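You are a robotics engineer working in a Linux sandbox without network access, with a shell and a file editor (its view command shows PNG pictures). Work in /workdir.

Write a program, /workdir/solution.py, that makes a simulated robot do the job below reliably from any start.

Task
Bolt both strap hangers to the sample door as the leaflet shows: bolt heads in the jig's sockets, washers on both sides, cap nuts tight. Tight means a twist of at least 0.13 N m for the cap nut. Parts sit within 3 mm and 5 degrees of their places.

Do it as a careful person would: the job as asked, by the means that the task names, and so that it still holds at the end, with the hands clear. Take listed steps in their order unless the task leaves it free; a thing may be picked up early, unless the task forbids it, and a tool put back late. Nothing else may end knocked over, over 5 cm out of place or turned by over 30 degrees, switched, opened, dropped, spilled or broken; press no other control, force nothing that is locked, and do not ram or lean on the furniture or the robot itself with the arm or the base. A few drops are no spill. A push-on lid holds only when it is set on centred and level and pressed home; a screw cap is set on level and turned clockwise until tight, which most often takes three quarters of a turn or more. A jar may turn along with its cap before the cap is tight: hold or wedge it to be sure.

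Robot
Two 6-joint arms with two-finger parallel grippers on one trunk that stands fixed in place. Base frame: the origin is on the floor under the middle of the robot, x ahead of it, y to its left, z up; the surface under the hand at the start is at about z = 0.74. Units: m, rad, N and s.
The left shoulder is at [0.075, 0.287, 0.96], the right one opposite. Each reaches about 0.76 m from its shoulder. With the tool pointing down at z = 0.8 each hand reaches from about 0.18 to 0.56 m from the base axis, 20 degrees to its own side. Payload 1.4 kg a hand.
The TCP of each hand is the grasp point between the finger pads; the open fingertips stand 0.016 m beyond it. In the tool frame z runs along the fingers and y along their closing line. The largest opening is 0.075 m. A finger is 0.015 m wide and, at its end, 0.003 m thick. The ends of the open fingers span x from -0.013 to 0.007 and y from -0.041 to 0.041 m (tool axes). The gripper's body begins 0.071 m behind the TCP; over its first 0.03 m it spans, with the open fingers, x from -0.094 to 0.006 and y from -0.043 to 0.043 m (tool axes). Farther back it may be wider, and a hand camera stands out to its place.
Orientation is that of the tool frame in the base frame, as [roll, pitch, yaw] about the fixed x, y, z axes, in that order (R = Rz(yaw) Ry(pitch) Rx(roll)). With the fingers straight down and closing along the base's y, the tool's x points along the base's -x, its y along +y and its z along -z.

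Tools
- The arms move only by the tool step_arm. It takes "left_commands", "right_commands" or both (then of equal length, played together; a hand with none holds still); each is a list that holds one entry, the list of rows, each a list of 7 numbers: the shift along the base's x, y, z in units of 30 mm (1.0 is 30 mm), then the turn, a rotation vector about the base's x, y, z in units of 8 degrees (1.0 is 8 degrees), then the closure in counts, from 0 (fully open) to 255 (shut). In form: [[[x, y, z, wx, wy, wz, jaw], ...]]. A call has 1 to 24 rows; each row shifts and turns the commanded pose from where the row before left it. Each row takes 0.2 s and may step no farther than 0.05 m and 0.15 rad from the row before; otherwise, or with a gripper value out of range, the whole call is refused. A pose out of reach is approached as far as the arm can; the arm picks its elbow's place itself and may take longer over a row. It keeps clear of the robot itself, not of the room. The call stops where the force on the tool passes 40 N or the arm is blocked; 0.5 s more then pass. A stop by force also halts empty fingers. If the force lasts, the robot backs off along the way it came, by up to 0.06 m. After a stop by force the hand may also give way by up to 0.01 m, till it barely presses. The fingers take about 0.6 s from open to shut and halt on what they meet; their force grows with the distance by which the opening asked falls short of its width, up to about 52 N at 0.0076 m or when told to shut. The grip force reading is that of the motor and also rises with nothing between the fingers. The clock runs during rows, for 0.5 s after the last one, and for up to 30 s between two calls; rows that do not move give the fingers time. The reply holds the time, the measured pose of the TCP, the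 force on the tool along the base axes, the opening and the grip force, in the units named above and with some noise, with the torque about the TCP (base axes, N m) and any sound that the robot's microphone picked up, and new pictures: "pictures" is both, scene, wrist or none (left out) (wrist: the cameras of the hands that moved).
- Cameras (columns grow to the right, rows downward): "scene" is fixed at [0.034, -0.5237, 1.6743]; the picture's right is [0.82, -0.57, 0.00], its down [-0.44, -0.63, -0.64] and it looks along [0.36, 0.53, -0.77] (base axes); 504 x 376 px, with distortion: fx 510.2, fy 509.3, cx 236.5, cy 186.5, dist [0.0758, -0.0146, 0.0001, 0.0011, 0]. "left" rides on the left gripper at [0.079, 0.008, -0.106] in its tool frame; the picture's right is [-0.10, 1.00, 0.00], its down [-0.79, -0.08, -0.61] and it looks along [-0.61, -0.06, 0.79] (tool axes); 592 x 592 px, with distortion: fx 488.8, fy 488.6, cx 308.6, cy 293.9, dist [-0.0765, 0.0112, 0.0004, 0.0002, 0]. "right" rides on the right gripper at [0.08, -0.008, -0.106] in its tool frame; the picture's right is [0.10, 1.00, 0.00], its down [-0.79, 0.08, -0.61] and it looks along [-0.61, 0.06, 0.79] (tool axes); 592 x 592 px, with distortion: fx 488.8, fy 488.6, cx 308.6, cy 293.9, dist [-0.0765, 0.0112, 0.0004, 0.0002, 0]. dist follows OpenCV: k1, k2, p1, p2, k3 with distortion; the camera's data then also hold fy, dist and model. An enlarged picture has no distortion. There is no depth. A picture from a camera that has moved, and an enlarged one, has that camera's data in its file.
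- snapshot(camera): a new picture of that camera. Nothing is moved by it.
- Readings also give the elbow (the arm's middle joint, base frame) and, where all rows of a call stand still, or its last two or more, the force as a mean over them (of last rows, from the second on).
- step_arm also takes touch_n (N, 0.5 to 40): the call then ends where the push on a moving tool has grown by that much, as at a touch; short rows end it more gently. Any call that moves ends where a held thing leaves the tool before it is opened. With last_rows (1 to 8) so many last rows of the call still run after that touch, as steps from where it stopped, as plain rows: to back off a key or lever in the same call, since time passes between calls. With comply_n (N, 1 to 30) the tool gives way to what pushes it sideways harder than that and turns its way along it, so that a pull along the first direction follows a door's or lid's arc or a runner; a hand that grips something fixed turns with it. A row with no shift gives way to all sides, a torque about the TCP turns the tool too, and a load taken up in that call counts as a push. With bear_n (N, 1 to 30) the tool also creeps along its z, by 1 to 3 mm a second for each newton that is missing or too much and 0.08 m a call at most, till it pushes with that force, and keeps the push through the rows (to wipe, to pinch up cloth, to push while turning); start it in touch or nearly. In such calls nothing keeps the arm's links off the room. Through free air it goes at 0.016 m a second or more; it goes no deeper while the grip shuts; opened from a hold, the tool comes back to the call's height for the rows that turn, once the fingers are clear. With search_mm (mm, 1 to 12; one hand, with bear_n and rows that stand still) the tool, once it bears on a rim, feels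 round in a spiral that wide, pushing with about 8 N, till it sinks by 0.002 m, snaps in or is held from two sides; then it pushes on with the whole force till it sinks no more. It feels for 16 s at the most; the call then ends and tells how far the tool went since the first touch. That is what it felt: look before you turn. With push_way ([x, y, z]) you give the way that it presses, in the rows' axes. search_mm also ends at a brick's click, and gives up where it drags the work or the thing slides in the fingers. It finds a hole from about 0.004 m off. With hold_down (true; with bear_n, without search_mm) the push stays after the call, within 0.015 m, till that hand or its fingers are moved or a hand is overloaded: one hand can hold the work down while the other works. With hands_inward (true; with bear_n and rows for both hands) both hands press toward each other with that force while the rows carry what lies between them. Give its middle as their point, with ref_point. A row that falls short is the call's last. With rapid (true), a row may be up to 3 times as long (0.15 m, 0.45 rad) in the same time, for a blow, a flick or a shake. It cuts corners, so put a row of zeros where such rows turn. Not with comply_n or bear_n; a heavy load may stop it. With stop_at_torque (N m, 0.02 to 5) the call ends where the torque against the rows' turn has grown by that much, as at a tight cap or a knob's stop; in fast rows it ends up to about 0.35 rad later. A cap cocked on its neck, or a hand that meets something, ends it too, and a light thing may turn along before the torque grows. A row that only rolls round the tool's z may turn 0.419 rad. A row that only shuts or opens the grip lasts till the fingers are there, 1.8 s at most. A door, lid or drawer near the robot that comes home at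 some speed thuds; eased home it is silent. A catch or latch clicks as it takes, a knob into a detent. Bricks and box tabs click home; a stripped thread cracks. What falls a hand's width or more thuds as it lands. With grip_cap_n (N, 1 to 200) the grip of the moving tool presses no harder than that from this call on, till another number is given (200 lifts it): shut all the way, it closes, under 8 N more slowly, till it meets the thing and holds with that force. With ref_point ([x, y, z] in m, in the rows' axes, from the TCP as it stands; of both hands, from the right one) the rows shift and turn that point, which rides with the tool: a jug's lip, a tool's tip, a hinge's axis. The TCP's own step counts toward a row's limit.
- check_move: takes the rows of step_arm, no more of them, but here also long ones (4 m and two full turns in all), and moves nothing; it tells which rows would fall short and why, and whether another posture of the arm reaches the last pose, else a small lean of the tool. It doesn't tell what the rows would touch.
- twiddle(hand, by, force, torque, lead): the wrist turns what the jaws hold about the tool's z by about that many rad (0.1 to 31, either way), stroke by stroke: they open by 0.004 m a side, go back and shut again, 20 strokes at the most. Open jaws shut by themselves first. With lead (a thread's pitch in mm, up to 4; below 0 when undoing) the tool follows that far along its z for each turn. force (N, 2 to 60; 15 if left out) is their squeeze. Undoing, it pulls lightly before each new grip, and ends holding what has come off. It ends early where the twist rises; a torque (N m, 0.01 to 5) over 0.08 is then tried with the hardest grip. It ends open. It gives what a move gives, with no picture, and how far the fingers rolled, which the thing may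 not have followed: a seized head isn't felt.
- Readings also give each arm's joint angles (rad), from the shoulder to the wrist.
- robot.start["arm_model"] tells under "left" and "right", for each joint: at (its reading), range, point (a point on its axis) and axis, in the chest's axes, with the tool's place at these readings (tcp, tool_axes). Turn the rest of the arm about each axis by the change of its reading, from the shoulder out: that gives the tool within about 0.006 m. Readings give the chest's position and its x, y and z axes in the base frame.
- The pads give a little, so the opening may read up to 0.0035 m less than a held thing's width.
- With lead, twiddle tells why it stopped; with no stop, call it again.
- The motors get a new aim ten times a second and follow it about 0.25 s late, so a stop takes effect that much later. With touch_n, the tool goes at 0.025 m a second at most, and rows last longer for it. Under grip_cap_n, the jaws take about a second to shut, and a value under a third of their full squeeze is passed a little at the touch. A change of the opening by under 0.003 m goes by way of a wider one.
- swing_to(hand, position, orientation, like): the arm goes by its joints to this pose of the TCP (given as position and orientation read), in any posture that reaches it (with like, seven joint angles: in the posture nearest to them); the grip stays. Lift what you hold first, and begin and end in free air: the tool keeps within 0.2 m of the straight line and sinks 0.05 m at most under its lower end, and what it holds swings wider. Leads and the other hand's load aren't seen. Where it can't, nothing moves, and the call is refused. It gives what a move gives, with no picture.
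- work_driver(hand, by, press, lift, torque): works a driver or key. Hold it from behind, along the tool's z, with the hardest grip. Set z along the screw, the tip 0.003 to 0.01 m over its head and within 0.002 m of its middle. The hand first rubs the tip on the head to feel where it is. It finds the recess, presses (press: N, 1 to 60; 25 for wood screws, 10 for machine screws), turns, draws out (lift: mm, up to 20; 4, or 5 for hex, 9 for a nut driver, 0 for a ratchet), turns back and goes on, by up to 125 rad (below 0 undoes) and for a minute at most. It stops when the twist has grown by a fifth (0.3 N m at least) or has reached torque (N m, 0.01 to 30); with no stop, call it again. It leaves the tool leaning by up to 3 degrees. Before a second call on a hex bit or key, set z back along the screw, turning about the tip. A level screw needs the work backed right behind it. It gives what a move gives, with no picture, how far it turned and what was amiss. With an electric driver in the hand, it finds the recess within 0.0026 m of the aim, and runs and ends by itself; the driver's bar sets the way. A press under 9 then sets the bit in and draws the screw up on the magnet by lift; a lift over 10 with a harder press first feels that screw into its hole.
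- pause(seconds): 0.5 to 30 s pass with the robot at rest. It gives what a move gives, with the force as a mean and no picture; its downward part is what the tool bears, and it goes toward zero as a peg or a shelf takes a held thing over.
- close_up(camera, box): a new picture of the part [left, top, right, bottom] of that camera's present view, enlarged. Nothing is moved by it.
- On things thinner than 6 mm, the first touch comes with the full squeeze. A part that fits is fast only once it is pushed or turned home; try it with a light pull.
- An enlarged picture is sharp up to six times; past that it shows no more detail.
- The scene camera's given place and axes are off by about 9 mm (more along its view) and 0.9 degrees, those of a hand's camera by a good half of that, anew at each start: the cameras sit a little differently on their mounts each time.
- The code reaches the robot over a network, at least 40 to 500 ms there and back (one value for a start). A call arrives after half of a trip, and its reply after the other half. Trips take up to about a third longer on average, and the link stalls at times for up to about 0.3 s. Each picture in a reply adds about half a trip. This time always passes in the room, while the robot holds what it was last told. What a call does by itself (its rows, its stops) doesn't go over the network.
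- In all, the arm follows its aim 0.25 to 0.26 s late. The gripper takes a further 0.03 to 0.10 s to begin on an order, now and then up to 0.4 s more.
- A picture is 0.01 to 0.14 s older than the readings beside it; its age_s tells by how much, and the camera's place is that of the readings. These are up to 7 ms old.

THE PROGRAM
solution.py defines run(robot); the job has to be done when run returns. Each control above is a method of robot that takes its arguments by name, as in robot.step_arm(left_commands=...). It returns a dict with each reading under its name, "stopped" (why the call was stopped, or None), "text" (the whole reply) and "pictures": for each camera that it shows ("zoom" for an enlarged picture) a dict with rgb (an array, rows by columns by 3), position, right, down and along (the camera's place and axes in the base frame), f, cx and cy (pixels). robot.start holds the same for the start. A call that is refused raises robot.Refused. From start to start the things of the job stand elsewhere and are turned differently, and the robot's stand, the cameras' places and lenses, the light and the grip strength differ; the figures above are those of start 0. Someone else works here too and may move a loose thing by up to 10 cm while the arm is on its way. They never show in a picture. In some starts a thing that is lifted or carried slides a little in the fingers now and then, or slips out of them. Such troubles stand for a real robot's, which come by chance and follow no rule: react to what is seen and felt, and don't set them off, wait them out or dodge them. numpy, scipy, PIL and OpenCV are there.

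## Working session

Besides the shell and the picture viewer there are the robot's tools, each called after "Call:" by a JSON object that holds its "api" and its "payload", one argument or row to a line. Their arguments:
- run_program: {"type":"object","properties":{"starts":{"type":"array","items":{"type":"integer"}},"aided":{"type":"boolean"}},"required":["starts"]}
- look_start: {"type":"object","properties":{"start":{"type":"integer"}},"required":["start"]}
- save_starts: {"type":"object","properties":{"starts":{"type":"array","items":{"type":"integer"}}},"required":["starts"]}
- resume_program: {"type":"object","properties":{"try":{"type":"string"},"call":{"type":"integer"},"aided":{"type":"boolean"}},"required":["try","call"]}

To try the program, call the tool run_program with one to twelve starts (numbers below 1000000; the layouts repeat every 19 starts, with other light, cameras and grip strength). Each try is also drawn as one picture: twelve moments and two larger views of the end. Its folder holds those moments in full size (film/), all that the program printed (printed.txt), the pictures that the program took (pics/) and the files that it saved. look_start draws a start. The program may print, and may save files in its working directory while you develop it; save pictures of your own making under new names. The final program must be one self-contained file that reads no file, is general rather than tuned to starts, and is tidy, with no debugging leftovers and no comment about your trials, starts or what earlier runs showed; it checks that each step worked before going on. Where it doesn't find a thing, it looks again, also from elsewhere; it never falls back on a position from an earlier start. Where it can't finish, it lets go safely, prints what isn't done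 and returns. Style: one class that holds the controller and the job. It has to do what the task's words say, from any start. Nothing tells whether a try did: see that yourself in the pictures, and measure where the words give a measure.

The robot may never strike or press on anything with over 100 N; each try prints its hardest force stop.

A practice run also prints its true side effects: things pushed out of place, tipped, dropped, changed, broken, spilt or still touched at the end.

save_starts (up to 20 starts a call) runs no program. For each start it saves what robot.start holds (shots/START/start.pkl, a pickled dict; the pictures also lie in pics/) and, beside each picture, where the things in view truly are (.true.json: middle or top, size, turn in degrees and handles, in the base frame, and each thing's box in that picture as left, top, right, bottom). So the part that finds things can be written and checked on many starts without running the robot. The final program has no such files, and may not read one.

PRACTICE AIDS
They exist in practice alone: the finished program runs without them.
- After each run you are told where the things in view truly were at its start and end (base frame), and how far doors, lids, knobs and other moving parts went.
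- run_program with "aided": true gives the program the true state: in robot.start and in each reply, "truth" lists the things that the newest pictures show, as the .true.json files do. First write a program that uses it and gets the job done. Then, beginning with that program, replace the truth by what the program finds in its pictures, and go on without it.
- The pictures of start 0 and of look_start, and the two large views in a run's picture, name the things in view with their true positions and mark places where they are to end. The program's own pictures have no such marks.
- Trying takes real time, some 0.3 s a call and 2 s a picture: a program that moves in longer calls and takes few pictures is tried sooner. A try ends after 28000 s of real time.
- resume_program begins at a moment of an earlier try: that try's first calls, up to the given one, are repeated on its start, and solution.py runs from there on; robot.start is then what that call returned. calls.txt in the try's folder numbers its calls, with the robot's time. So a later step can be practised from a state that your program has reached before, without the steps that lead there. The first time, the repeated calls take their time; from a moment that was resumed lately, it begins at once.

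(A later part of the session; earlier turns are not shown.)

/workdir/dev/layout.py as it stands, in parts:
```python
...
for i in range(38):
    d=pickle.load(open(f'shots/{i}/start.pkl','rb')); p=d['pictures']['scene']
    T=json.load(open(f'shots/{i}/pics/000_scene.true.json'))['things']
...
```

```bash
cd /workdir/runs/005_start35 && head -14 log.txt | cut -c1-250; tail -n +15 log.txt | sed -e 's/right t//' -e "s/cmd//" -e 's/err mm//' -e 's/deg.*q/q/' -e 's/\] \[[^]]*\] 0.01.*//' | awk 'NR<=34 || NR>64' | awk 'NR%2==0'; python3 -c "
import cv2,numpy as np
L=[cv2.resize(cv2.imread(f'g{i}.png'),(504,376) if i in(1,2,3,6) else (672,672)) for i in range(1,8)]
cv2.imwrite('/workdir/tmp/a.png',np.vstack([np.hstack([L[0],L[1],L[2],L[5]]),np.hstack([L[3],L[4],L[6]])]))
"
```

```text
left t0.94 1.2 cmd [0.33 0.1  0.9 ] err mm [-4.5 -2.3  8.3] deg [-0.44  0.11  0.02] q [0.576, 0.401, 0.0, 1.628, 1.11, 1.564, 0.576] F [-0.6, -1.0, 2.4] [-0.05, 0.07, 0.06] 0.075 None
right t2.25 4.4 cmd [ 0.35 -0.15  0.85] err mm [-4.6 -3.6  2.8] deg [0.08 0.8  1.01] q [0.417, 0.449, 0.0, 1.794, 0.911, 1.564, 0.4] F [-6.0, -3.4, 0.4] [0.0, 0.07, 0.11] 0.075 None
g1 t0.93
g2 t0.86
right t0.92 6.1 cmd [ 0.35 -0.15  0.85] err mm [-4.  -2.6  2.8] deg [0.09 0.57 0.21] q [0.417, 0.449, 0.0, 1.792, 0.909, 1.564, 0.414] F [-4.1, -3.7, 0.2] [0.05, 0.05, 0.06] 0.0 None
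g3 t0.88
g4 t1.40 taken
g5 t1.05
right t2.14 9.7 cmd [ 0.35 -0.15  0.85] err mm [-3.  -2.  -4.9] deg [-0.45  1.29 -2.34] q [0.569, 0.443, 0.0, 1.836, 0.887, 1.564, -0.787] F [5.8, 3.1, -1.2] [0.02, 0.06, -0.07] 0.0251 None
g6 t0.85
right t1.96 12.5 cmd [ 0.593 -0.044  0.86 ] err mm [-0.7  4.3  9.5] deg [ 0.32 -1.42  2.27] q [0.452, 1.019, 0.0, 0.806, 0.733, 1.553, -0.037] F [-10.7, -5.1, -1.3] [0.05, -0.06, 0.11] 0.0101 None
g7 t1.66 taken
right t0.65 13.5 cmd [ 0.593 -0.044  0.86 ] err mm [-1.9  3.9  9.9] deg [ 0.63 -0.87  1.3 ] q [0.452, 1.019, 0.0, 0.805, 0.74, 1.555, -0.019] F [-13.2, -6.2, -1.6] [0.04, -0.08, 0.12] 0.0101 None
right t0.59 14.3 cmd [ 0.594 -0.044  0.86 ] err mm [-1.5  4.6 10.6] deg [ 0.68 -0.97  1.3 ] q [0.452, 1.026, 0.0, 0.791, 0.747, 1.555, -0.019] F [-13.5, -6.1, -0.8] [0.05, -0.04, 0.07] 0.0101 None
0.57 16.0  [ 0.596 -0.044  0.86 ]  [-2.5  4.6 10.5] q [0.452, 1.035, 0.0, 0.77, 0.759, 1.555, -0.019] F [-13.5, -5.8, -1.8
0.57 17.9  [ 0.598 -0.044  0.86 ]  [-1.2  5.7 10.4] q [0.45, 1.058, 0.0, 0.731, 0.773, 1.555, -0.019] F [-13.0, -5.9, -1.6
0.59 19.5  [ 0.6   -0.044  0.86 ]  [-1.   6.3 11.8] q [0.45, 1.075, 0.0, 0.691, 0.794, 1.555, -0.019] F [-13.4, -6.8, -1.6
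0.93 21.3  [ 0.6   -0.044  0.86 ]  [-0.4  5.9 11.6] q [0.449, 1.084, 0.0, 0.674, 0.805, 1.555, -0.019] F [-1.8, -0.4, 0.9
0.80 22.9  [ 0.598 -0.044  0.86 ]  [-2.9  3.5  2.2] q [0.449, 1.086, 0.0, 0.698, 0.805, 1.555, -0.019] F [2.1, 1.5, 0.9
0.59 24.6  [ 0.596 -0.044  0.86 ]  [-3.9  2.2 -7.2] q [0.449, 1.089, 0.0, 0.724, 0.791, 1.555, -0.019] F [9.4, 5.1, 0.6
0.79 26.2  [ 0.594 -0.044  0.86 ]  [ -3.8   1.3 -11.6] q [0.449, 1.089, 0.0, 0.738, 0.785, 1.555, -0.017] F [11.5, 5.4, 0.3
0.50 27.9  [ 0.592 -0.044  0.86 ]  [ -4.9   0.  -17.5] q [0.45, 1.082, 0.0, 0.773, 0.768, 1.557, -0.017] F [13.9, 6.0, -0.8
0.90 29.5  [ 0.59  -0.044  0.86 ]  [ -3.8   0.1 -17.2] q [0.45, 1.073, 0.0, 0.789, 0.761, 1.557, -0.016] F [13.5, 6.0, 0.8
0.82 31.2  [ 0.588 -0.044  0.86 ]  [ -4.3  -0.5 -16.9] q [0.452, 1.056, 0.0, 0.82, 0.745, 1.559, -0.014] F [13.2, 6.2, -0.3
0.82 32.9  [ 0.586 -0.044  0.86 ]  [ -4.4  -0.5 -16.8] q [0.454, 1.042, 0.0, 0.846, 0.733, 1.56, -0.01] F [12.7, 6.3, -0.3
0.86 34.5  [ 0.586 -0.044  0.86 ]  [ -4.8  -1.1 -16.2] q [0.452, 1.037, 0.0, 0.853, 0.73, 1.56, -0.01] F [7.2, 2.8, -1.5
0.66 36.2  [ 0.588 -0.044  0.86 ]  [ -5.5  -0.7 -14. ] q [0.452, 1.037, 0.0, 0.85, 0.728, 1.56, -0.01] F [-4.3, -2.8, -3.0
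0.88 37.8  [ 0.59  -0.044  0.86 ]  [-2.5  1.  -6.4] q [0.452, 1.035, 0.0, 0.829, 0.73, 1.56, -0.01] F [-5.9, -3.2, -2.7
0.97 39.5  [ 0.592 -0.044  0.86 ]  [-2.   1.4  0.1] q [0.45, 1.033, 0.0, 0.81, 0.738, 1.56, -0.012] F [-9.4, -4.1, -1.5
1.76 41.1  [ 0.593 -0.043  0.86 ]  [ 1.   2.1 10.2] q [0.45, 1.031, 0.0, 0.778, 0.752, 1.56, -0.012] F [-11.9, -5.3, -1.1
0.67 42.8  [ 0.593 -0.041  0.86 ]  [ 0.9  1.2 10.7] q [0.45, 1.037, 0.0, 0.768, 0.759, 1.56, -0.01] F [-12.9, -6.7, -1.9
1.67 69.3  [ 0.593 -0.044  0.863]  [-1.2 -0.2 -4.3] q [0.447, 1.054, 0.0, 0.773, 0.763, 1.562, -0.007] F [-6.6, -3.5, -1.8
1.19 70.9  [ 0.593 -0.044  0.865]  [-1.8 -0.8 -6.1] q [0.447, 1.054, 0.0, 0.773, 0.766, 1.562, -0.007] F [-5.4, -3.3, -2.8
1.20 72.6  [ 0.593 -0.044  0.867]  [-2.  -0.5 -6.6] q [0.447, 1.052, 0.0, 0.766, 0.773, 1.562, -0.007] F [-6.0, -3.3, -1.5
1.18 74.2  [ 0.593 -0.044  0.867]  [-2.1 -0.9 -6.3] q [0.447, 1.054, 0.0, 0.764, 0.778, 1.562, -0.007] F [0.1, 1.0, -1.2
0.84 75.9  [ 0.593 -0.044  0.865]  [-2.  -0.8 -4.3] q [0.447, 1.054, 0.0, 0.763, 0.778, 1.562, -0.007] F [2.2, 1.8, 0.2
0.97 77.5  [ 0.593 -0.044  0.863]  [-2.2 -0.8 -2.5] q [0.447, 1.052, 0.0, 0.766, 0.777, 1.562, -0.007] F [-5.6, -2.5, -1.8
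1.22 79.2  [ 0.593 -0.044  0.861]  [-1.7 -1.1  0. ] q [0.445, 1.054, 0.0, 0.763, 0.777, 1.562, -0.007] F [3.8, 1.4, -0.3
1.52 80.8  [ 0.593 -0.044  0.859]  [-1.2 -0.2  0.9] q [0.447, 1.054, 0.0, 0.766, 0.77, 1.562, -0.007] F [7.0, 2.9, 1.4
1.22 82.5  [ 0.593 -0.044  0.857]  [-0.5  0.1  3.2] q [0.447, 1.056, 0.0, 0.766, 0.766, 1.562, -0.007] F [4.7, 1.8, 2.3
1.21 84.3  [ 0.593 -0.044  0.855]  [-0.8  0.3  2.4] q [0.447, 1.056, 0.0, 0.775, 0.757, 1.562, -0.007] F [5.7, 1.9, 1.3
1.43 86.0  [ 0.593 -0.044  0.853]  [-0.5 -0.4  1. ] q [0.447, 1.056, 0.0, 0.787, 0.745, 1.562, -0.007] F [7.2, 3.9, 1.8
0.94 87.7  [ 0.593 -0.044  0.853]  [-1.2 -0.2 -0.3] q [0.447, 1.056, 0.0, 0.792, 0.742, 1.562, -0.007] F [2.7, 0.5, 0.7
1.15 89.3  [ 0.593 -0.044  0.855]  [-1.  -0.4 -2.1] q [0.447, 1.056, 0.0, 0.792, 0.744, 1.562, -0.007] F [3.5, 1.5, -0.2
0.81 91.0  [ 0.593 -0.044  0.857]  [-1.  -0.7 -4.1] q [0.445, 1.056, 0.0, 0.792, 0.744, 1.562, -0.007] F [1.5, 0.4, -1.3
0.84 92.7  [ 0.593 -0.044  0.859]  [-1.6 -0.5 -6. ] q [0.447, 1.054, 0.0, 0.794, 0.744, 1.562, -0.007] F [-5.5, -2.5, -2.1
```

View /workdir/tmp/a.png

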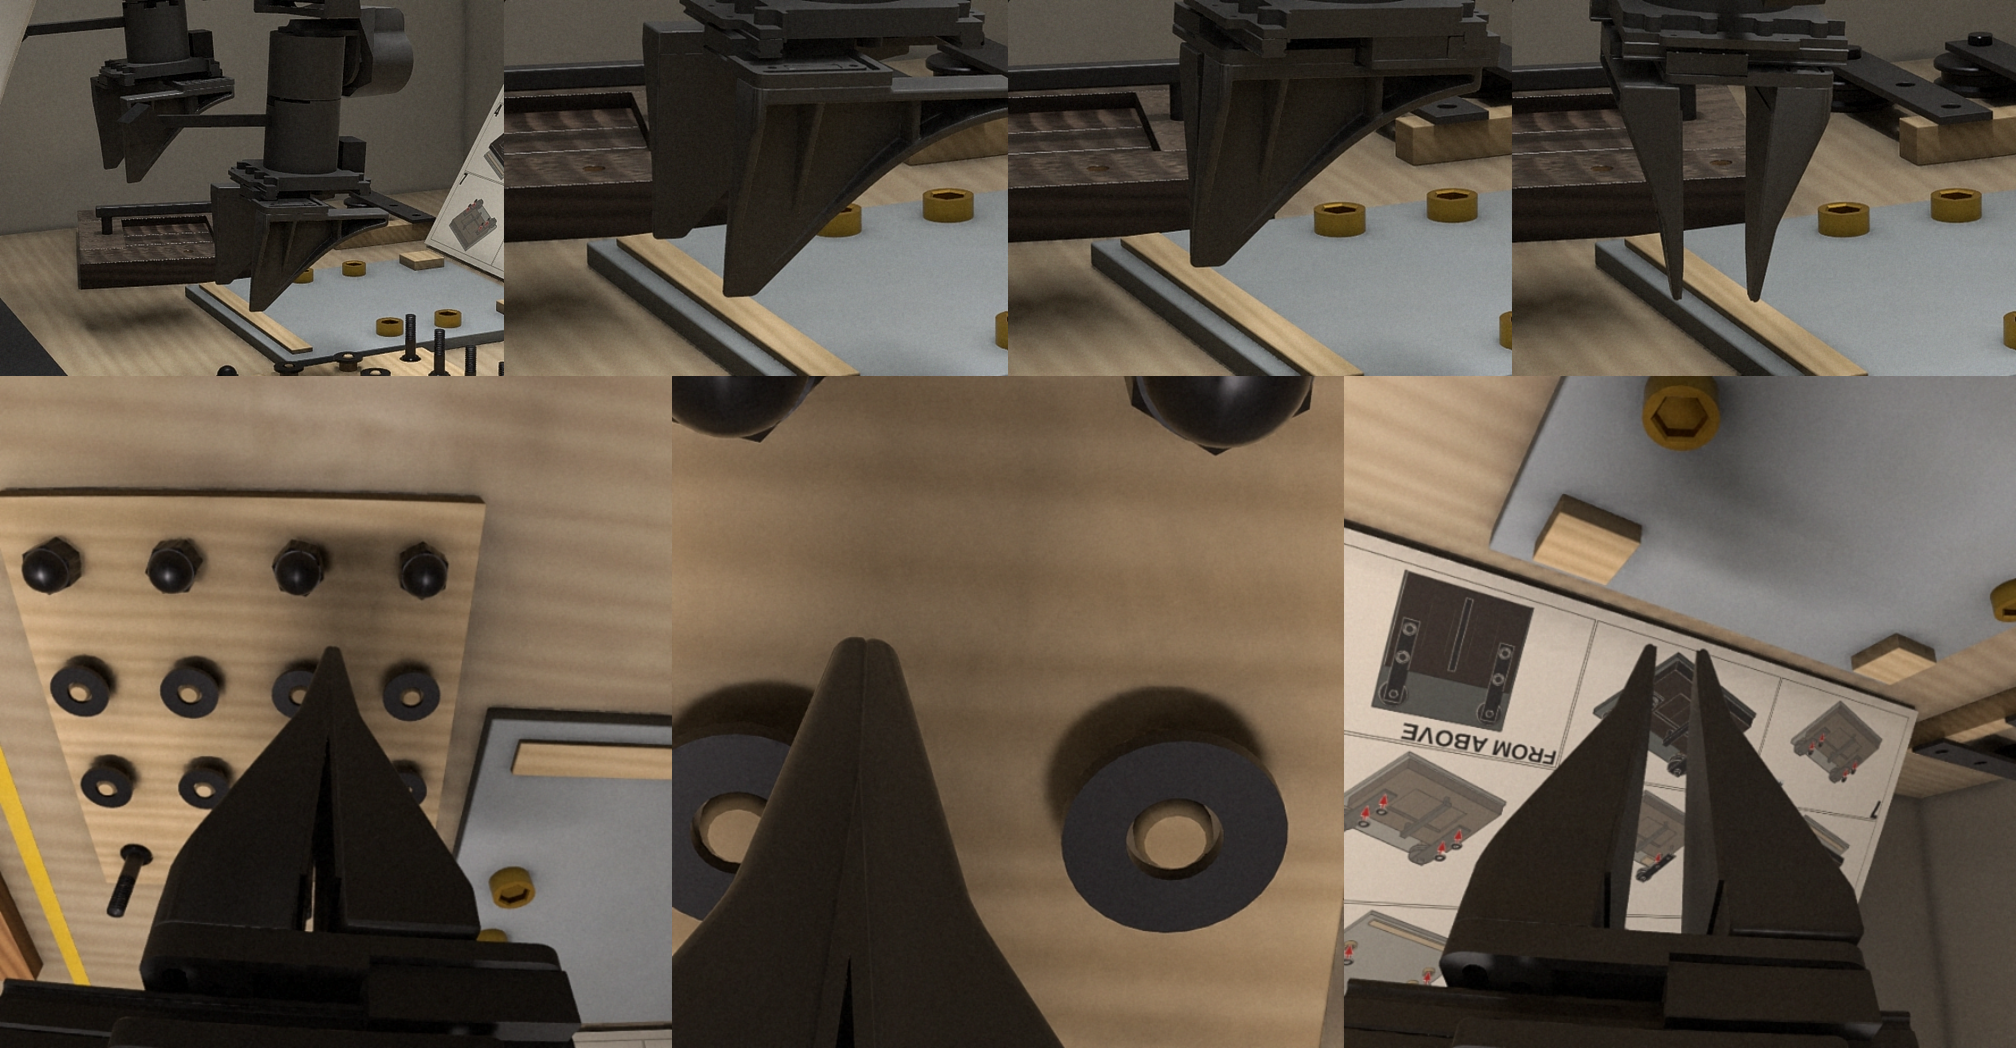

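```bash
cd /workdir && cat > dev/kin.py <<'EOF'
import numpy as np, cv2, pickle, time
from scipy.spatial.transform import Rotation as Ro
np.set_printoptions(precision=4, suppress=True, linewidth=200)
D=np.radians
def rot(v): return Ro.from_rotvec(v).as_matrix()
def rv(R): return Ro.from_matrix(R).as_rotvec()
def Rz(a): return rot([0,0,a])
def Ry(a): return rot([0,a,0])
def Rx(a): return rot([a,0,0])
DOWN=np.diag([-1.,1,-1])
def pose_of(r,h): return np.array(r[h+'_position']), Ro.from_euler('xyz',r[h+'_orientation']).as_matrix()
def ori(yaw,lean): return Rz(yaw)@Ry(-lean)@DOWN
SG={'left':np.array([-1,1,1,1,-1,-1.]),'right':np.ones(6)}
def q_of(r,h): return np.array(r[h+'_joint angles'])[[0,1,3,4,5,6]]*SG[h]-np.array([0,0,0,0,np.pi/2*SG[h][4],0])
G=np.array([0.06,0.3,0.96,0.02,0.264,0.245,0.06,0.074,0.1663,0.044])
def fk(q,h,G=G):
    p=np.array([G[0],G[1]*(1 if h=='left' else -1),G[2]]); R=Rz(q[0]); p=p+R@[G[3],0,0]
    R=R@Ry(q[1]); p=p+R@[0,0,G[4]]
    R=R@Ry(q[2]); p=p+R@[-G[6],0,G[5]]
    R=R@Ry(q[3]); p=p+R@[0,0,G[7]]
    R=R@Rx(q[4])@Rz(q[5]); p=p+R@[G[9],0,G[8]]
    return p,R
def ik(p,R,h,q0):
    q=np.array(q0,float)
    for it in range(50):
        p0,R0=fk(q,h); e=np.r_[p-p0,0.2*rv(R@R0.T)]
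        if np.abs(e).max()<1e-7: break
        J=np.array([np.r_[(a-p0),0.2*rv(b@R0.T)]/1e-5 for a,b in [fk(q+1e-5*np.eye(6)[i],h) for i in range(6)]]).T
        dq=np.linalg.solve(J.T@J+1e-6*np.eye(6),J.T@e); q+=dq*min(1,0.3/np.abs(dq).max())
    return q
EOF
cat dev/kin.py > solution.py; cat >> solution.py <<'EOF'
def run(robot):
    import os
    print(os.getcwd(), os.cpu_count(), os.path.exists('/workdir/dev'), time.time())
    cmd={h:pose_of(robot.start,h) for h in ('left','right')}
    Q={h:ik(*cmd[h],h,q_of(robot.start,h)) for h in cmd}
    LOG=[]
    def goq(tag,qs,jaw=150,**kw):
        a={}
        for h in qs:
            rows=[]
            for q in qs[h]:
                p,R=fk(q,h); p0,R0=cmd[h]
                rows.append(list((p-p0)/0.03)+list(rv(R@R0.T)/D(8))+[jaw]); cmd[h]=(p,R); Q[h]=q.copy()
            a[h+'_commands']=[rows]
        t=time.time()
        r=robot.step_arm(**a,**kw)
        LOG.append(dict(tag=tag,qs=qs,dt=time.time()-t,**{k:v for k,v in r.items() if k!='pictures'}))
        return r
    def to(T,n,**kw):
        qs={}
        for h in T:
            q1=ik(np.array(T[h][0]),T[h][1],h,Q[h]); qs[h]=[Q[h]+(q1-Q[h])*(i+1)/n for i in range(n)]
        goq('to',qs,**kw)
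    to({'right':([0.5,-0.08,0.92],ori(D(26),D(20))),'left':([0.48,0.17,0.92],ori(D(-15),D(15)))},16,pictures='wrist')
    to({'right':([0.52,-0.06,0.83],ori(D(26),D(25))),'left':([0.49,0.16,0.85],ori(D(-15),D(15)))},6,pictures='wrist')
    s=np.array([1,1,-1.,1.5,1.5,1.5])*0.004
    k=0
    for sg in [1]*10+[-1]*20+[1]*20:
        k+=1
        goq('stair',{h:[Q[h]+sg*s] for h in Q})
        if k>10 and k%2==0:
            r=robot.snapshot(camera='right'); LOG.append(dict(tag='snap'))
    for i in range(3):
        goq('hold',{h:[Q[h]]*10 for h in Q})
    for i in range(16):
        goq('fine',{h:[Q[h]+s/5] for h in Q})
    pickle.dump(LOG,open('log.pkl','wb'))
    print(time.time())
EOF
```

```text
(no output)
```

Call:
{"api": "run_program", "payload": {
  "starts": [1,2,3]
}}

```text
start 1: the program ran to its end; ended at 79 s after 91 calls; force stops 0; side effects: none; picture: runs/006_start1/film.png
truly, at the start (base frame, m): sample door middle [0.406, 0.348, 0.77], turned -103.0 degrees; strap hanger middle [0.68, 0.39, 0.756], turned -4.0 degrees; strap hanger middle [0.764, 0.384, 0.756], turned -4.0 degrees; door bolt middle [0.565, -0.111, 0.77], turned -76.0 degrees; black washer middle [0.506, -0.122, 0.762], turned -80.0 degrees; black washer middle [0.452, -0.131, 0.762], turned -80.0 degrees; door bolt middle [0.573, -0.159, 0.77], turned -89.0 degrees; black washer middle [0.514, -0.169, 0.762], turned -80.0 degrees; black washer middle [0.46, -0.178, 0.762], turned -80.0 degrees; door bolt middle [0.582, -0.206, 0.77], turned -66.0 degrees; black washer middle [0.522, -0.216, 0.762], turned -80.0 degrees; black washer middle [0.468, -0.226, 0.762], turned -80.0 degrees; door bolt middle [0.59, -0.253, 0.77], turned -82.0 degrees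; black washer middle [0.531, -0.264, 0.762], turned -80.0 degrees; black washer middle [0.476, -0.273, 0.762], turned -80.0 degrees; cap nut middle [0.398, -0.141, 0.762], turned -80.0 degrees
truly, at the end (base frame, m): sample door middle [0.406, 0.348, 0.77], turned -103.0 degrees; strap hanger middle [0.68, 0.39, 0.756], turned -4.0 degrees; strap hanger middle [0.764, 0.384, 0.756], turned -4.0 degrees; door bolt middle [0.565, -0.111, 0.77], turned -76.0 degrees; black washer middle [0.506, -0.122, 0.762], turned -80.0 degrees; black washer middle [0.452, -0.131, 0.762], turned -80.0 degrees; door bolt middle [0.573, -0.159, 0.77], turned -89.0 degrees; door bolt middle [0.582, -0.206, 0.77], turned -66.0 degrees; black washer middle [0.522, -0.216, 0.762], turned -80.0 degrees; door bolt middle [0.59, -0.253, 0.77], turned -82.0 degrees; black washer middle [0.531, -0.264, 0.762], turned -80.0 degrees; black washer middle [0.476, -0.273, 0.762], turned -80.0 degrees; cap nut middle [0.398, -0.141, 0.762], turned -80.0 degrees; cap nut middle [0.406, -0.188, 0.762], turned -63.0 degrees; bolt board middle [0.494, -0.197, 0.752], turned -80.0 degrees; rest batten middle [0.716, 0.308, 0.751], turned -94.0 degrees
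/workdir/runs/006_start1 2 True 1798024980.6585653
1798025077.8781238

start 2: the program ran to its end; ended at 69 s after 91 calls; force stops 0; side effects: none; picture: runs/006_start2/film.png
truly, at the start (base frame, m): sample door middle [0.446, 0.341, 0.77], turned -97.0 degrees; strap hanger middle [0.711, 0.419, 0.756], turned 3.0 degrees; strap hanger middle [0.795, 0.424, 0.756], turned 3.0 degrees; door bolt middle [0.495, -0.124, 0.77], turned -77.0 degrees; black washer middle [0.436, -0.133, 0.762], turned -81.0 degrees; black washer middle [0.382, -0.142, 0.762], turned -81.0 degrees; door bolt middle [0.503, -0.171, 0.77], turned -90.0 degrees; black washer middle [0.444, -0.181, 0.762], turned -81.0 degrees; black washer middle [0.39, -0.19, 0.762], turned -81.0 degrees; door bolt middle [0.511, -0.218, 0.77], turned -67.0 degrees; black washer middle [0.452, -0.228, 0.762], turned -81.0 degrees; black washer middle [0.397, -0.237, 0.762], turned -81.0 degrees; door bolt middle [0.519, -0.266, 0.77], turned -83.0 degrees; black washer middle [0.46, -0.276, 0.762], turned -81.0 degrees; black washer middle [0.405, -0.285, 0.762], turned -81.0 degrees; cap nut middle [0.328, -0.151, 0.762], turned -81.0 degrees
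truly, at the end (base frame, m): sample door middle [0.446, 0.341, 0.77], turned -97.0 degrees; strap hanger middle [0.711, 0.419, 0.756], turned 3.0 degrees; strap hanger middle [0.795, 0.424, 0.756], turned 3.0 degrees; door bolt middle [0.495, -0.124, 0.77], turned -77.0 degrees; black washer middle [0.436, -0.133, 0.762], turned -81.0 degrees; black washer middle [0.382, -0.142, 0.762], turned -81.0 degrees; door bolt middle [0.503, -0.171, 0.77], turned -90.0 degrees; black washer middle [0.444, -0.181, 0.762], turned -81.0 degrees; black washer middle [0.39, -0.19, 0.762], turned -81.0 degrees; black washer middle [0.452, -0.228, 0.762], turned -81.0 degrees; black washer middle [0.397, -0.237, 0.762], turned -81.0 degrees; black washer middle [0.405, -0.285, 0.762], turned -81.0 degrees; cap nut middle [0.328, -0.151, 0.762], turned -81.0 degrees; cap nut middle [0.335, -0.199, 0.762], turned -64.0 degrees; cap nut middle [0.343, -0.246, 0.762], turned -47.0 degrees; cap nut middle [0.351, -0.293, 0.762], turned -30.0 degrees
/workdir/runs/006_start2 2 True 1798024984.139512
1798025074.6315706

start 3: the program ran to its end; ended at 71 s after 91 calls; force stops 0; side effects: none; picture: runs/006_start3/film.png
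truly, at the start (base frame, m): sample door middle [0.503, 0.385, 0.77], turned -85.0 degrees; strap hanger middle [0.675, 0.391, 0.756], turned 7.0 degrees; strap hanger middle [0.759, 0.401, 0.756], turned 7.0 degrees; door bolt middle [0.604, -0.142, 0.77], turned -84.0 degrees; black washer middle [0.544, -0.144, 0.762], turned -88.0 degrees; black washer middle [0.489, -0.145, 0.762], turned -88.0 degrees; door bolt middle [0.605, -0.19, 0.77], turned -97.0 degrees; black washer middle [0.545, -0.192, 0.762], turned -88.0 degrees; black washer middle [0.49, -0.193, 0.762], turned -88.0 degrees; door bolt middle [0.607, -0.238, 0.77], turned -74.0 degrees; black washer middle [0.547, -0.24, 0.762], turned -88.0 degrees; black washer middle [0.492, -0.241, 0.762], turned -88.0 degrees; door bolt middle [0.608, -0.286, 0.77], turned -90.0 degrees; black washer middle [0.548, -0.288, 0.762], turned -88.0 degrees; black washer middle [0.493, -0.289, 0.762], turned -88.0 degrees; cap nut middle [0.434, -0.147, 0.762], turned -88.0 degrees
truly, at the end (base frame, m): sample door middle [0.503, 0.385, 0.77], turned -85.0 degrees; strap hanger middle [0.675, 0.391, 0.756], turned 7.0 degrees; strap hanger middle [0.759, 0.401, 0.756], turned 7.0 degrees; door bolt middle [0.604, -0.142, 0.77], turned -84.0 degrees; black washer middle [0.544, -0.144, 0.762], turned -88.0 degrees; black washer middle [0.489, -0.145, 0.762], turned -88.0 degrees; door bolt middle [0.605, -0.19, 0.77], turned -97.0 degrees; black washer middle [0.545, -0.192, 0.762], turned -88.0 degrees; black washer middle [0.49, -0.193, 0.762], turned -88.0 degrees; door bolt middle [0.607, -0.238, 0.77], turned -74.0 degrees; black washer middle [0.547, -0.24, 0.762], turned -88.0 degrees; black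 washer middle [0.492, -0.241, 0.762], turned -88.0 degrees; door bolt middle [0.608, -0.286, 0.77], turned -90.0 degrees; black washer middle [0.548, -0.288, 0.762], turned -88.0 degrees; black washer middle [0.493, -0.289, 0.762], turned -88.0 degrees; cap nut middle [0.434, -0.147, 0.762], turned -88.0 degrees
/workdir/runs/006_start3 2 True 1798024978.2964528
1798025071.3355958
```

```bash
cd /workdir && python3 -c "import matplotlib; print(matplotlib.__version__)"; cat > dev/sysid.py <<'EOF'
import sys; sys.path.insert(0,'dev')
from kin import *
from scipy.optimize import least_squares
import matplotlib; matplotlib.use('Agg'); import matplotlib.pyplot as plt
Ls=[[l for l in pickle.load(open(f'runs/006_start{i}/log.pkl','rb')) if l['tag']!='snap'] for i in (1,2,3)]
S=[pickle.load(open(f'shots/{i}/start.pkl','rb')) for i in range(38)]
for h in ('left','right'):
    data=[l for L in Ls for l in L]+S
    def res(g):
        o=[(g-G)*10]
        for l in data:
            p,R=fk(q_of(l,h),h,g); pm,Rm=pose_of(l,h); o+=[(p-pm)*1000,rv(R@Rm.T)*500]
        return np.concatenate(o)
    s=least_squares(res,G); print(h,s.x,np.std(s.fun),np.std(res(G)))
fig,ax=plt.subplots(6,3,figsize=(20,14))
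for j,L in enumerate(Ls):
    for h in ('left','right'):
        qc=np.array([l['qs'][h][-1] for l in L]); qm=np.array([q_of(l,h) for l in L])
        for i in range(6): ax[i,j].plot((qc-qm)[:,i]*1000,'.-'); ax[i,j].grid(True)
plt.tight_layout(); plt.savefig('tmp/a.png',dpi=75)
print([round(l['dt'],2) for l in Ls[0]][:12],[round(l['dt'],2) for l in Ls[0] if l['tag']=='hold'],[l['clock'] for l in Ls[0]][:12])
EOF
python3 dev/sysid.py
```

```text
Traceback (most recent call last):
  File "<string>", line 1, in <module>
    import matplotlib; print(matplotlib.__version__)
    ^^^^^^^^^^^^^^^^^
ModuleNotFoundError: No module named 'matplotlib'
Traceback (most recent call last):
  File "/workdir/dev/sysid.py", line 4, in <module>
    import matplotlib; matplotlib.use('Agg'); import matplotlib.pyplot as plt
    ^^^^^^^^^^^^^^^^^
ModuleNotFoundError: No module named 'matplotlib'
```

View /workdir/tmp/a.png

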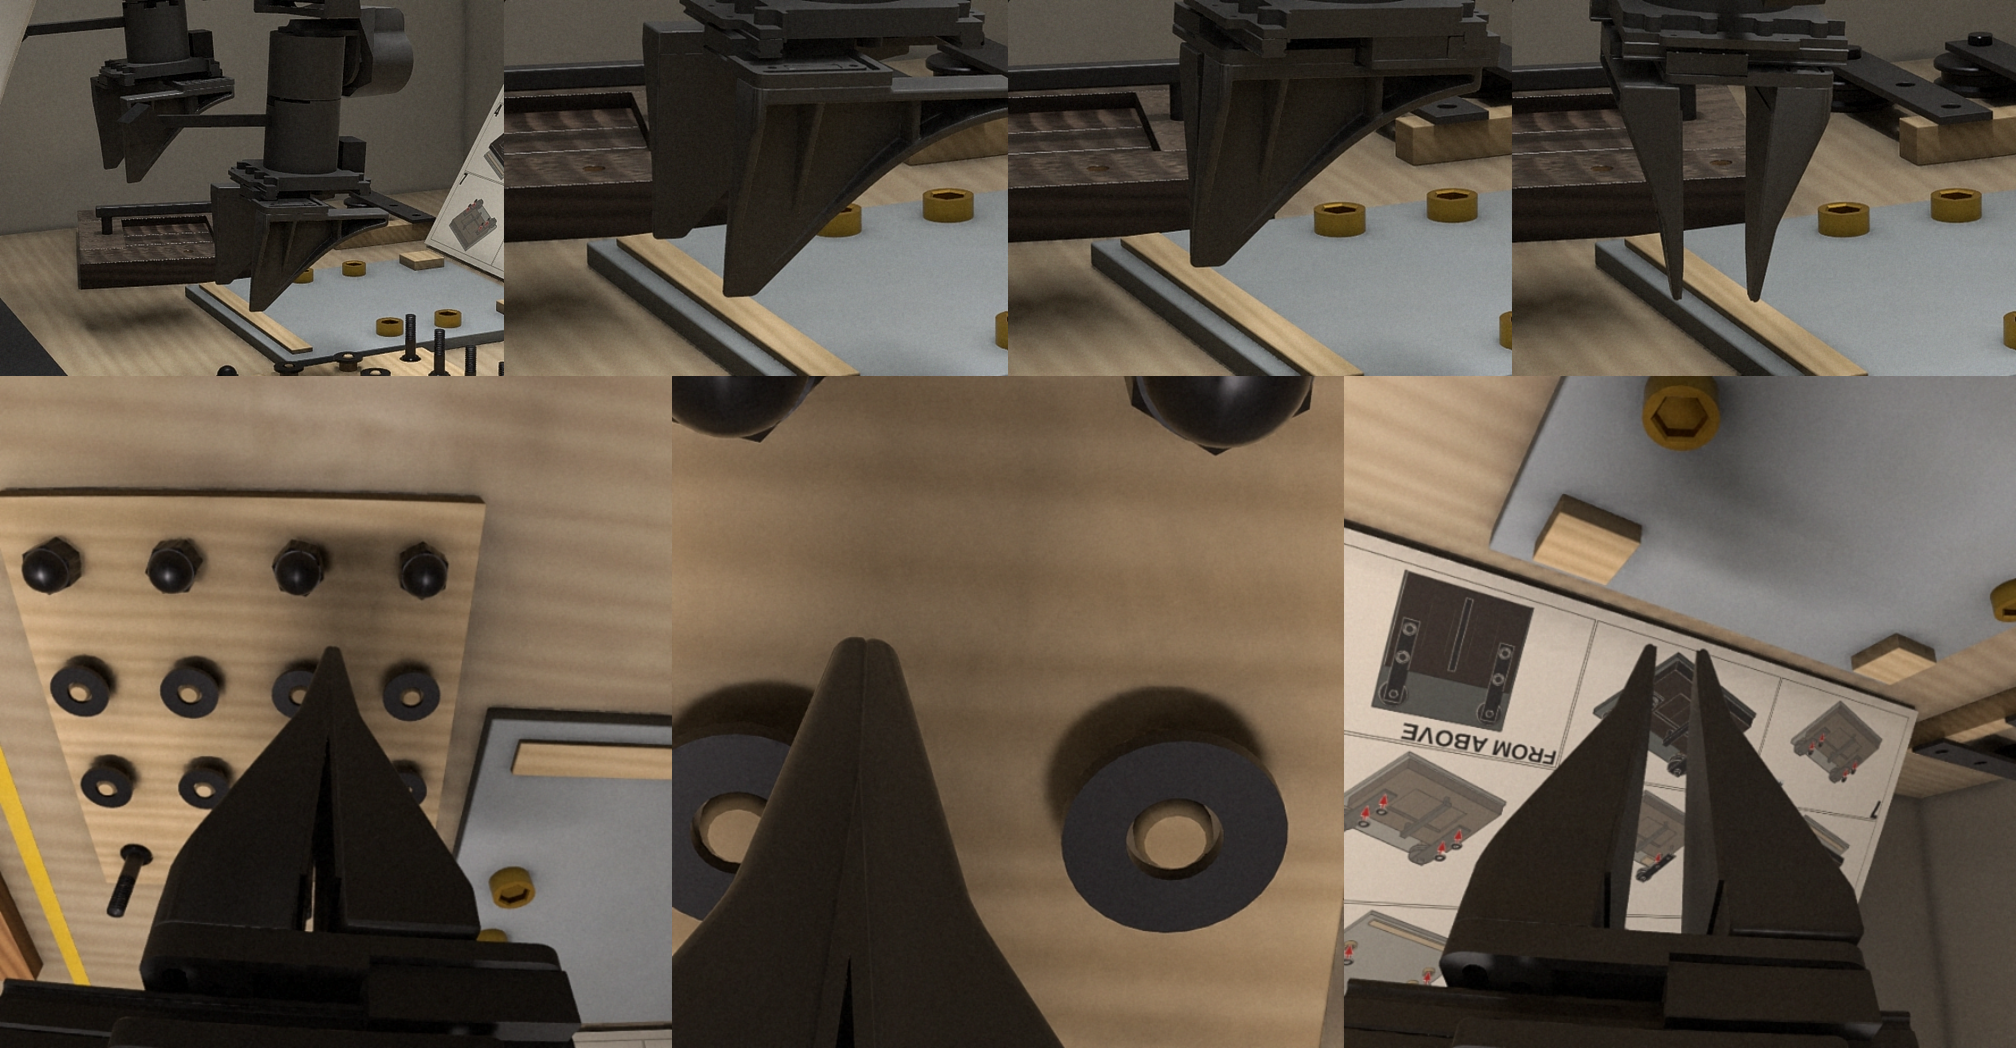

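```bash
cd /workdir && cat > dev/plot.py <<'EOF'
import numpy as np, cv2
COL=[(200,0,0),(0,0,220),(0,150,0),(0,140,220),(160,0,160),(120,120,0),(0,0,0)]
def panel(series,w=460,h=170,title=''):
    im=np.full((h,w,3),255,np.uint8)
    S=[(np.arange(len(s)),np.array(s)) if not isinstance(s,tuple) else (np.array(s[0]),np.array(s[1])) for s in series]
    x0=min(s[0].min() for s in S); x1=max(s[0].max() for s in S)+1e-9; y0=min(s[1].min() for s in S); y1=max(s[1].max() for s in S)+1e-9
    X=lambda x:(40+(x-x0)/(x1-x0)*(w-50)); Y=lambda y:(h-8-(y-y0)/(y1-y0)*(h-16))
    st=10**np.floor(np.log10((y1-y0)/3)); st*=[m for m in (1,2,5,10) if (y1-y0)/(st*m)<=8][0]
    for y in np.arange(np.ceil(y0/st)*st,y1,st):
        cv2.line(im,(40,int(Y(y))),(w,int(Y(y))),(215,215,215)); cv2.putText(im,'%g'%round(y,6),(0,int(Y(y))+4),0,0.38,(0,0,0))
    for k,(x,y) in enumerate(S):
        P=np.c_[X(x),Y(y)].astype(np.int32); cv2.polylines(im,[P],False,COL[k%7],1,cv2.LINE_AA)
        for p in P: cv2.circle(im,tuple(map(int,p)),1,COL[k%7],-1)
    cv2.putText(im,title,(45,12),0,0.4,(0,0,0)); cv2.rectangle(im,(0,0),(w-1,h-1),(128,128,128))
    return im
def grid(P,n,fn):
    P=list(P)
    while len(P)%n: P.append(P[0]*0)
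    cv2.imwrite(fn,np.vstack([np.hstack(P[i:i+n]) for i in range(0,len(P),n)]))
EOF
python3 - <<'EOF'
s=open('/workdir/dev/sysid.py').read()
s=s.replace("import matplotlib; matplotlib.use('Agg'); import matplotlib.pyplot as plt","from plot import *")
a=s.index("fig,ax"); b=s.index("print([round")
s=s[:a]+"grid([panel([[(l['qs'][h][-1]-q_of(l,h))[i]*1000 for l in L] for h in ('left','right')],title='j%d'%(i+1)) for i in range(6) for L in Ls],3,'tmp/a.png')\n"+s[b:]
open('/workdir/dev/sysid.py','w').write(s)
EOF
python3 dev/sysid.py
```

```text
left [0.061  0.2997 0.9602 0.02   0.2639 0.2448 0.0598 0.0731 0.1672 0.0447] 0.4116903046188897 0.4126918542607054
right [0.0599 0.3001 0.9597 0.0202 0.2644 0.2448 0.0597 0.0743 0.1659 0.044 ] 0.41818952505110346 0.41926943064600136
[7.26, 3.53, 0.8, 0.98, 1.0, 1.17, 0.99, 0.68, 1.15, 1.04, 1.04, 0.9] [1.65, 1.49, 1.78] [4.0, 6.1, 7.1, 8.0, 8.9, 9.9, 10.9, 11.8, 12.8, 13.7, 14.6, 15.5]
```

View /workdir/tmp/a.png

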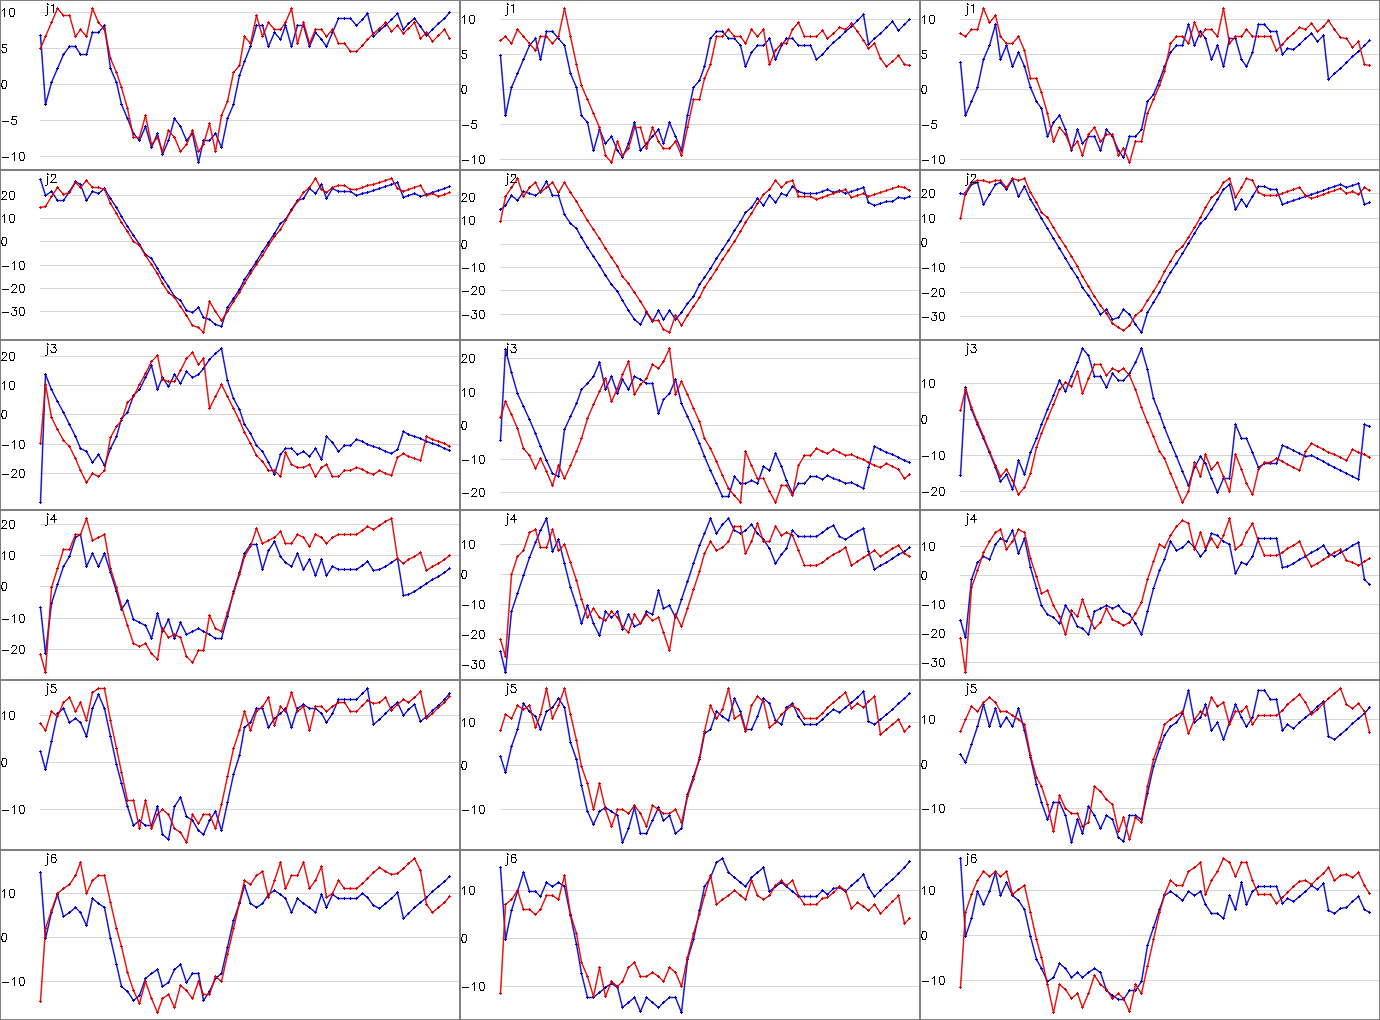

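```bash
cd /workdir && cat >> dev/kin.py <<'EOF'
def qfine(r,h):
    q=q_of(r,h); pm,Rm=pose_of(r,h); p0,R0=fk(q,h)
    J=np.array([np.r_[(a-p0)/0.00012,rv(b@R0.T)/0.0004]/1e-5 for a,b in [fk(q+1e-5*np.eye(6)[i],h) for i in range(6)]]).T
    e=np.r_[(pm-p0)/0.00012,rv(Rm@R0.T)/0.0004]
    return q+np.linalg.solve(J.T@J+np.eye(6)/0.0006**2,J.T@e)
EOF
cat dev/kin.py > solution.py; cat >> solution.py <<'EOF'
def run(robot):
    print(time.time())
    cmd={h:pose_of(robot.start,h) for h in ('left','right')}
    Q={h:ik(*cmd[h],h,q_of(robot.start,h)) for h in cmd}
    LOG=[]; M={}
    def goq(tag,qs,jaw=150,info=None,**kw):
        a={}
        for h in qs:
            rows=[]
            for q in qs[h]:
                p,R=fk(q,h); p0,R0=cmd[h]
                rows.append(list((p-p0)/0.03)+list(rv(R@R0.T)/D(8))+[jaw]); cmd[h]=(p,R); Q[h]=q.copy()
            a[h+'_commands']=[rows]
        t=time.time()
        r=robot.step_arm(**a,**kw)
        q0=dict(M)
        for h in Q: M[h]=qfine(r,h)
        LOG.append(dict(tag=tag,qs=qs,q0=q0,q1=dict(M),info=info,dt=time.time()-t,**{k:v for k,v in r.items() if k!='pictures'}))
        pickle.dump(LOG,open('log.pkl','wb'))
        return r
    def to(T,n,**kw):
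        qs={}
        for h in T:
            q1=ik(np.array(T[h][0]),T[h][1],h,Q[h]); qs[h]=[Q[h]+(q1-Q[h])*(i+1)/n for i in range(n)]
        goq('to',qs,**kw)
    to({'right':([0.52,-0.1,0.87],ori(D(26),D(25))),'left':([0.49,0.18,0.88],ori(D(-15),D(15)))},16)
    rng=np.random.default_rng(int(robot.start['left_position'][0]*1e4))
    d=np.array([8,27,16,14,12,11])*1e-3; b=np.array([0,-4,0,0,0,0])*1e-3
    S=np.array([1,1,-1,1,1,1])
    H=dict(M)
    for k in range(50):
        qs={}
        for h in Q:
            sg=np.where(np.abs(M[h]-H[h])>0.02,-np.sign(M[h]-H[h]),rng.choice([-1,1],6))
            qs[h]=[M[h]+b+sg*(d*1.0+rng.uniform(0,0.02,6)),M[h]+b]
        goq('pulse',qs,rapid=True)
    for k in range(45):
        qs={}; info={}
        for h in Q:
            T=H[h]+rng.uniform(-0.01,0.01,6)
            a=[1.5,2.0,2.6][k%3]
            env=np.linspace(a,1.0,8)
            qs[h]=[T+b+S*d*e*(-1)**i for i,e in enumerate(env)]+[T+b]
            info[h]=(a,T)
        goq('dither',qs,info=info,rapid=True)
    print(time.time())
EOF
```

```text
(no output)
```

Call:
{"api": "run_program", "payload": {
  "starts": [4,5]
}}

```text
start 4: the program ran to its end; ended at 184 s after 96 calls; force stops 0; side effects: none; picture: runs/007_start4/film.png
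truly, at the start (base frame, m): sample door middle [0.529, 0.354, 0.77], turned -92.0 degrees; strap hanger middle [0.702, 0.385, 0.756], turned 12.0 degrees; strap hanger middle [0.785, 0.403, 0.756], turned 12.0 degrees; door bolt middle [0.577, -0.16, 0.77], turned -87.0 degrees; black washer middle [0.517, -0.159, 0.762], turned -91.0 degrees; black washer middle [0.462, -0.158, 0.762], turned -91.0 degrees; door bolt middle [0.576, -0.208, 0.77], turned -100.0 degrees; black washer middle [0.516, -0.207, 0.762], turned -91.0 degrees; black washer middle [0.461, -0.206, 0.762], turned -91.0 degrees; door bolt middle [0.576, -0.256, 0.77], turned -77.0 degrees; black washer middle [0.516, -0.255, 0.762], turned -91.0 degrees; black washer middle [0.461, -0.254, 0.762], turned -91.0 degrees; door bolt middle [0.575, -0.304, 0.77], turned -93.0 degrees; black washer middle [0.515, -0.303, 0.762], turned -91.0 degrees; black washer middle [0.46, -0.302, 0.762], turned -91.0 degrees; cap nut middle [0.407, -0.157, 0.762], turned -91.0 degrees
truly, at the end (base frame, m): sample door middle [0.529, 0.354, 0.77], turned -92.0 degrees; strap hanger middle [0.702, 0.385, 0.756], turned 12.0 degrees; strap hanger middle [0.785, 0.403, 0.756], turned 12.0 degrees; door bolt middle [0.577, -0.16, 0.77], turned -87.0 degrees; black washer middle [0.517, -0.159, 0.762], turned -91.0 degrees; black washer middle [0.462, -0.158, 0.762], turned -91.0 degrees; door bolt middle [0.576, -0.208, 0.77], turned -100.0 degrees; black washer middle [0.516, -0.207, 0.762], turned -91.0 degrees; black washer middle [0.461, -0.206, 0.762], turned -91.0 degrees; door bolt middle [0.576, -0.256, 0.77], turned -77.0 degrees; black washer middle [0.516, -0.255, 0.762], turned -91.0 degrees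; black washer middle [0.461, -0.254, 0.762], turned -91.0 degrees; door bolt middle [0.575, -0.304, 0.77], turned -93.0 degrees; black washer middle [0.515, -0.303, 0.762], turned -91.0 degrees; black washer middle [0.46, -0.302, 0.762], turned -91.0 degrees; cap nut middle [0.407, -0.157, 0.762], turned -91.0 degrees
1798025172.3997676
1798025322.2526367

start 5: the program ran to its end; ended at 176 s after 96 calls; force stops 0; side effects: none; picture: runs/007_start5/film.png
truly, at the start (base frame, m): sample door middle [0.517, 0.341, 0.77], turned -96.0 degrees; strap hanger middle [0.709, 0.389, 0.756], turned -3.0 degrees; strap hanger middle [0.794, 0.386, 0.756], turned -3.0 degrees; door bolt middle [0.546, -0.126, 0.77], turned -81.0 degrees; black washer middle [0.486, -0.131, 0.762], turned -85.0 degrees; black washer middle [0.431, -0.136, 0.762], turned -85.0 degrees; door bolt middle [0.55, -0.174, 0.77], turned -94.0 degrees; black washer middle [0.49, -0.179, 0.762], turned -85.0 degrees; black washer middle [0.435, -0.184, 0.762], turned -85.0 degrees; door bolt middle [0.554, -0.222, 0.77], turned -71.0 degrees; black washer middle [0.494, -0.227, 0.762], turned -85.0 degrees; black washer middle [0.44, -0.232, 0.762], turned -85.0 degrees; door bolt middle [0.558, -0.27, 0.77], turned -87.0 degrees; black washer middle [0.499, -0.275, 0.762], turned -85.0 degrees; black washer middle [0.444, -0.28, 0.762], turned -85.0 degrees; cap nut middle [0.376, -0.141, 0.762], turned -85.0 degrees
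truly, at the end (base frame, m): sample door middle [0.517, 0.341, 0.77], turned -96.0 degrees; strap hanger middle [0.709, 0.389, 0.756], turned -3.0 degrees; strap hanger middle [0.794, 0.386, 0.756], turned -3.0 degrees; door bolt middle [0.546, -0.126, 0.77], turned -81.0 degrees; black washer middle [0.486, -0.131, 0.762], turned -85.0 degrees; black washer middle [0.431, -0.136, 0.762], turned -85.0 degrees; door bolt middle [0.55, -0.174, 0.77], turned -94.0 degrees; black washer middle [0.49, -0.179, 0.762], turned -85.0 degrees; black washer middle [0.435, -0.184, 0.762], turned -85.0 degrees; door bolt middle [0.554, -0.222, 0.77], turned -71.0 degrees; black washer middle [0.494, -0.227, 0.762], turned -85.0 degrees; black washer middle [0.44, -0.232, 0.762], turned -85.0 degrees; door bolt middle [0.558, -0.27, 0.77], turned -87.0 degrees; black washer middle [0.499, -0.275, 0.762], turned -85.0 degrees; black washer middle [0.444, -0.28, 0.762], turned -85.0 degrees; cap nut middle [0.376, -0.141, 0.762], turned -85.0 degrees
1798025170.7615104
1798025318.8318377
```

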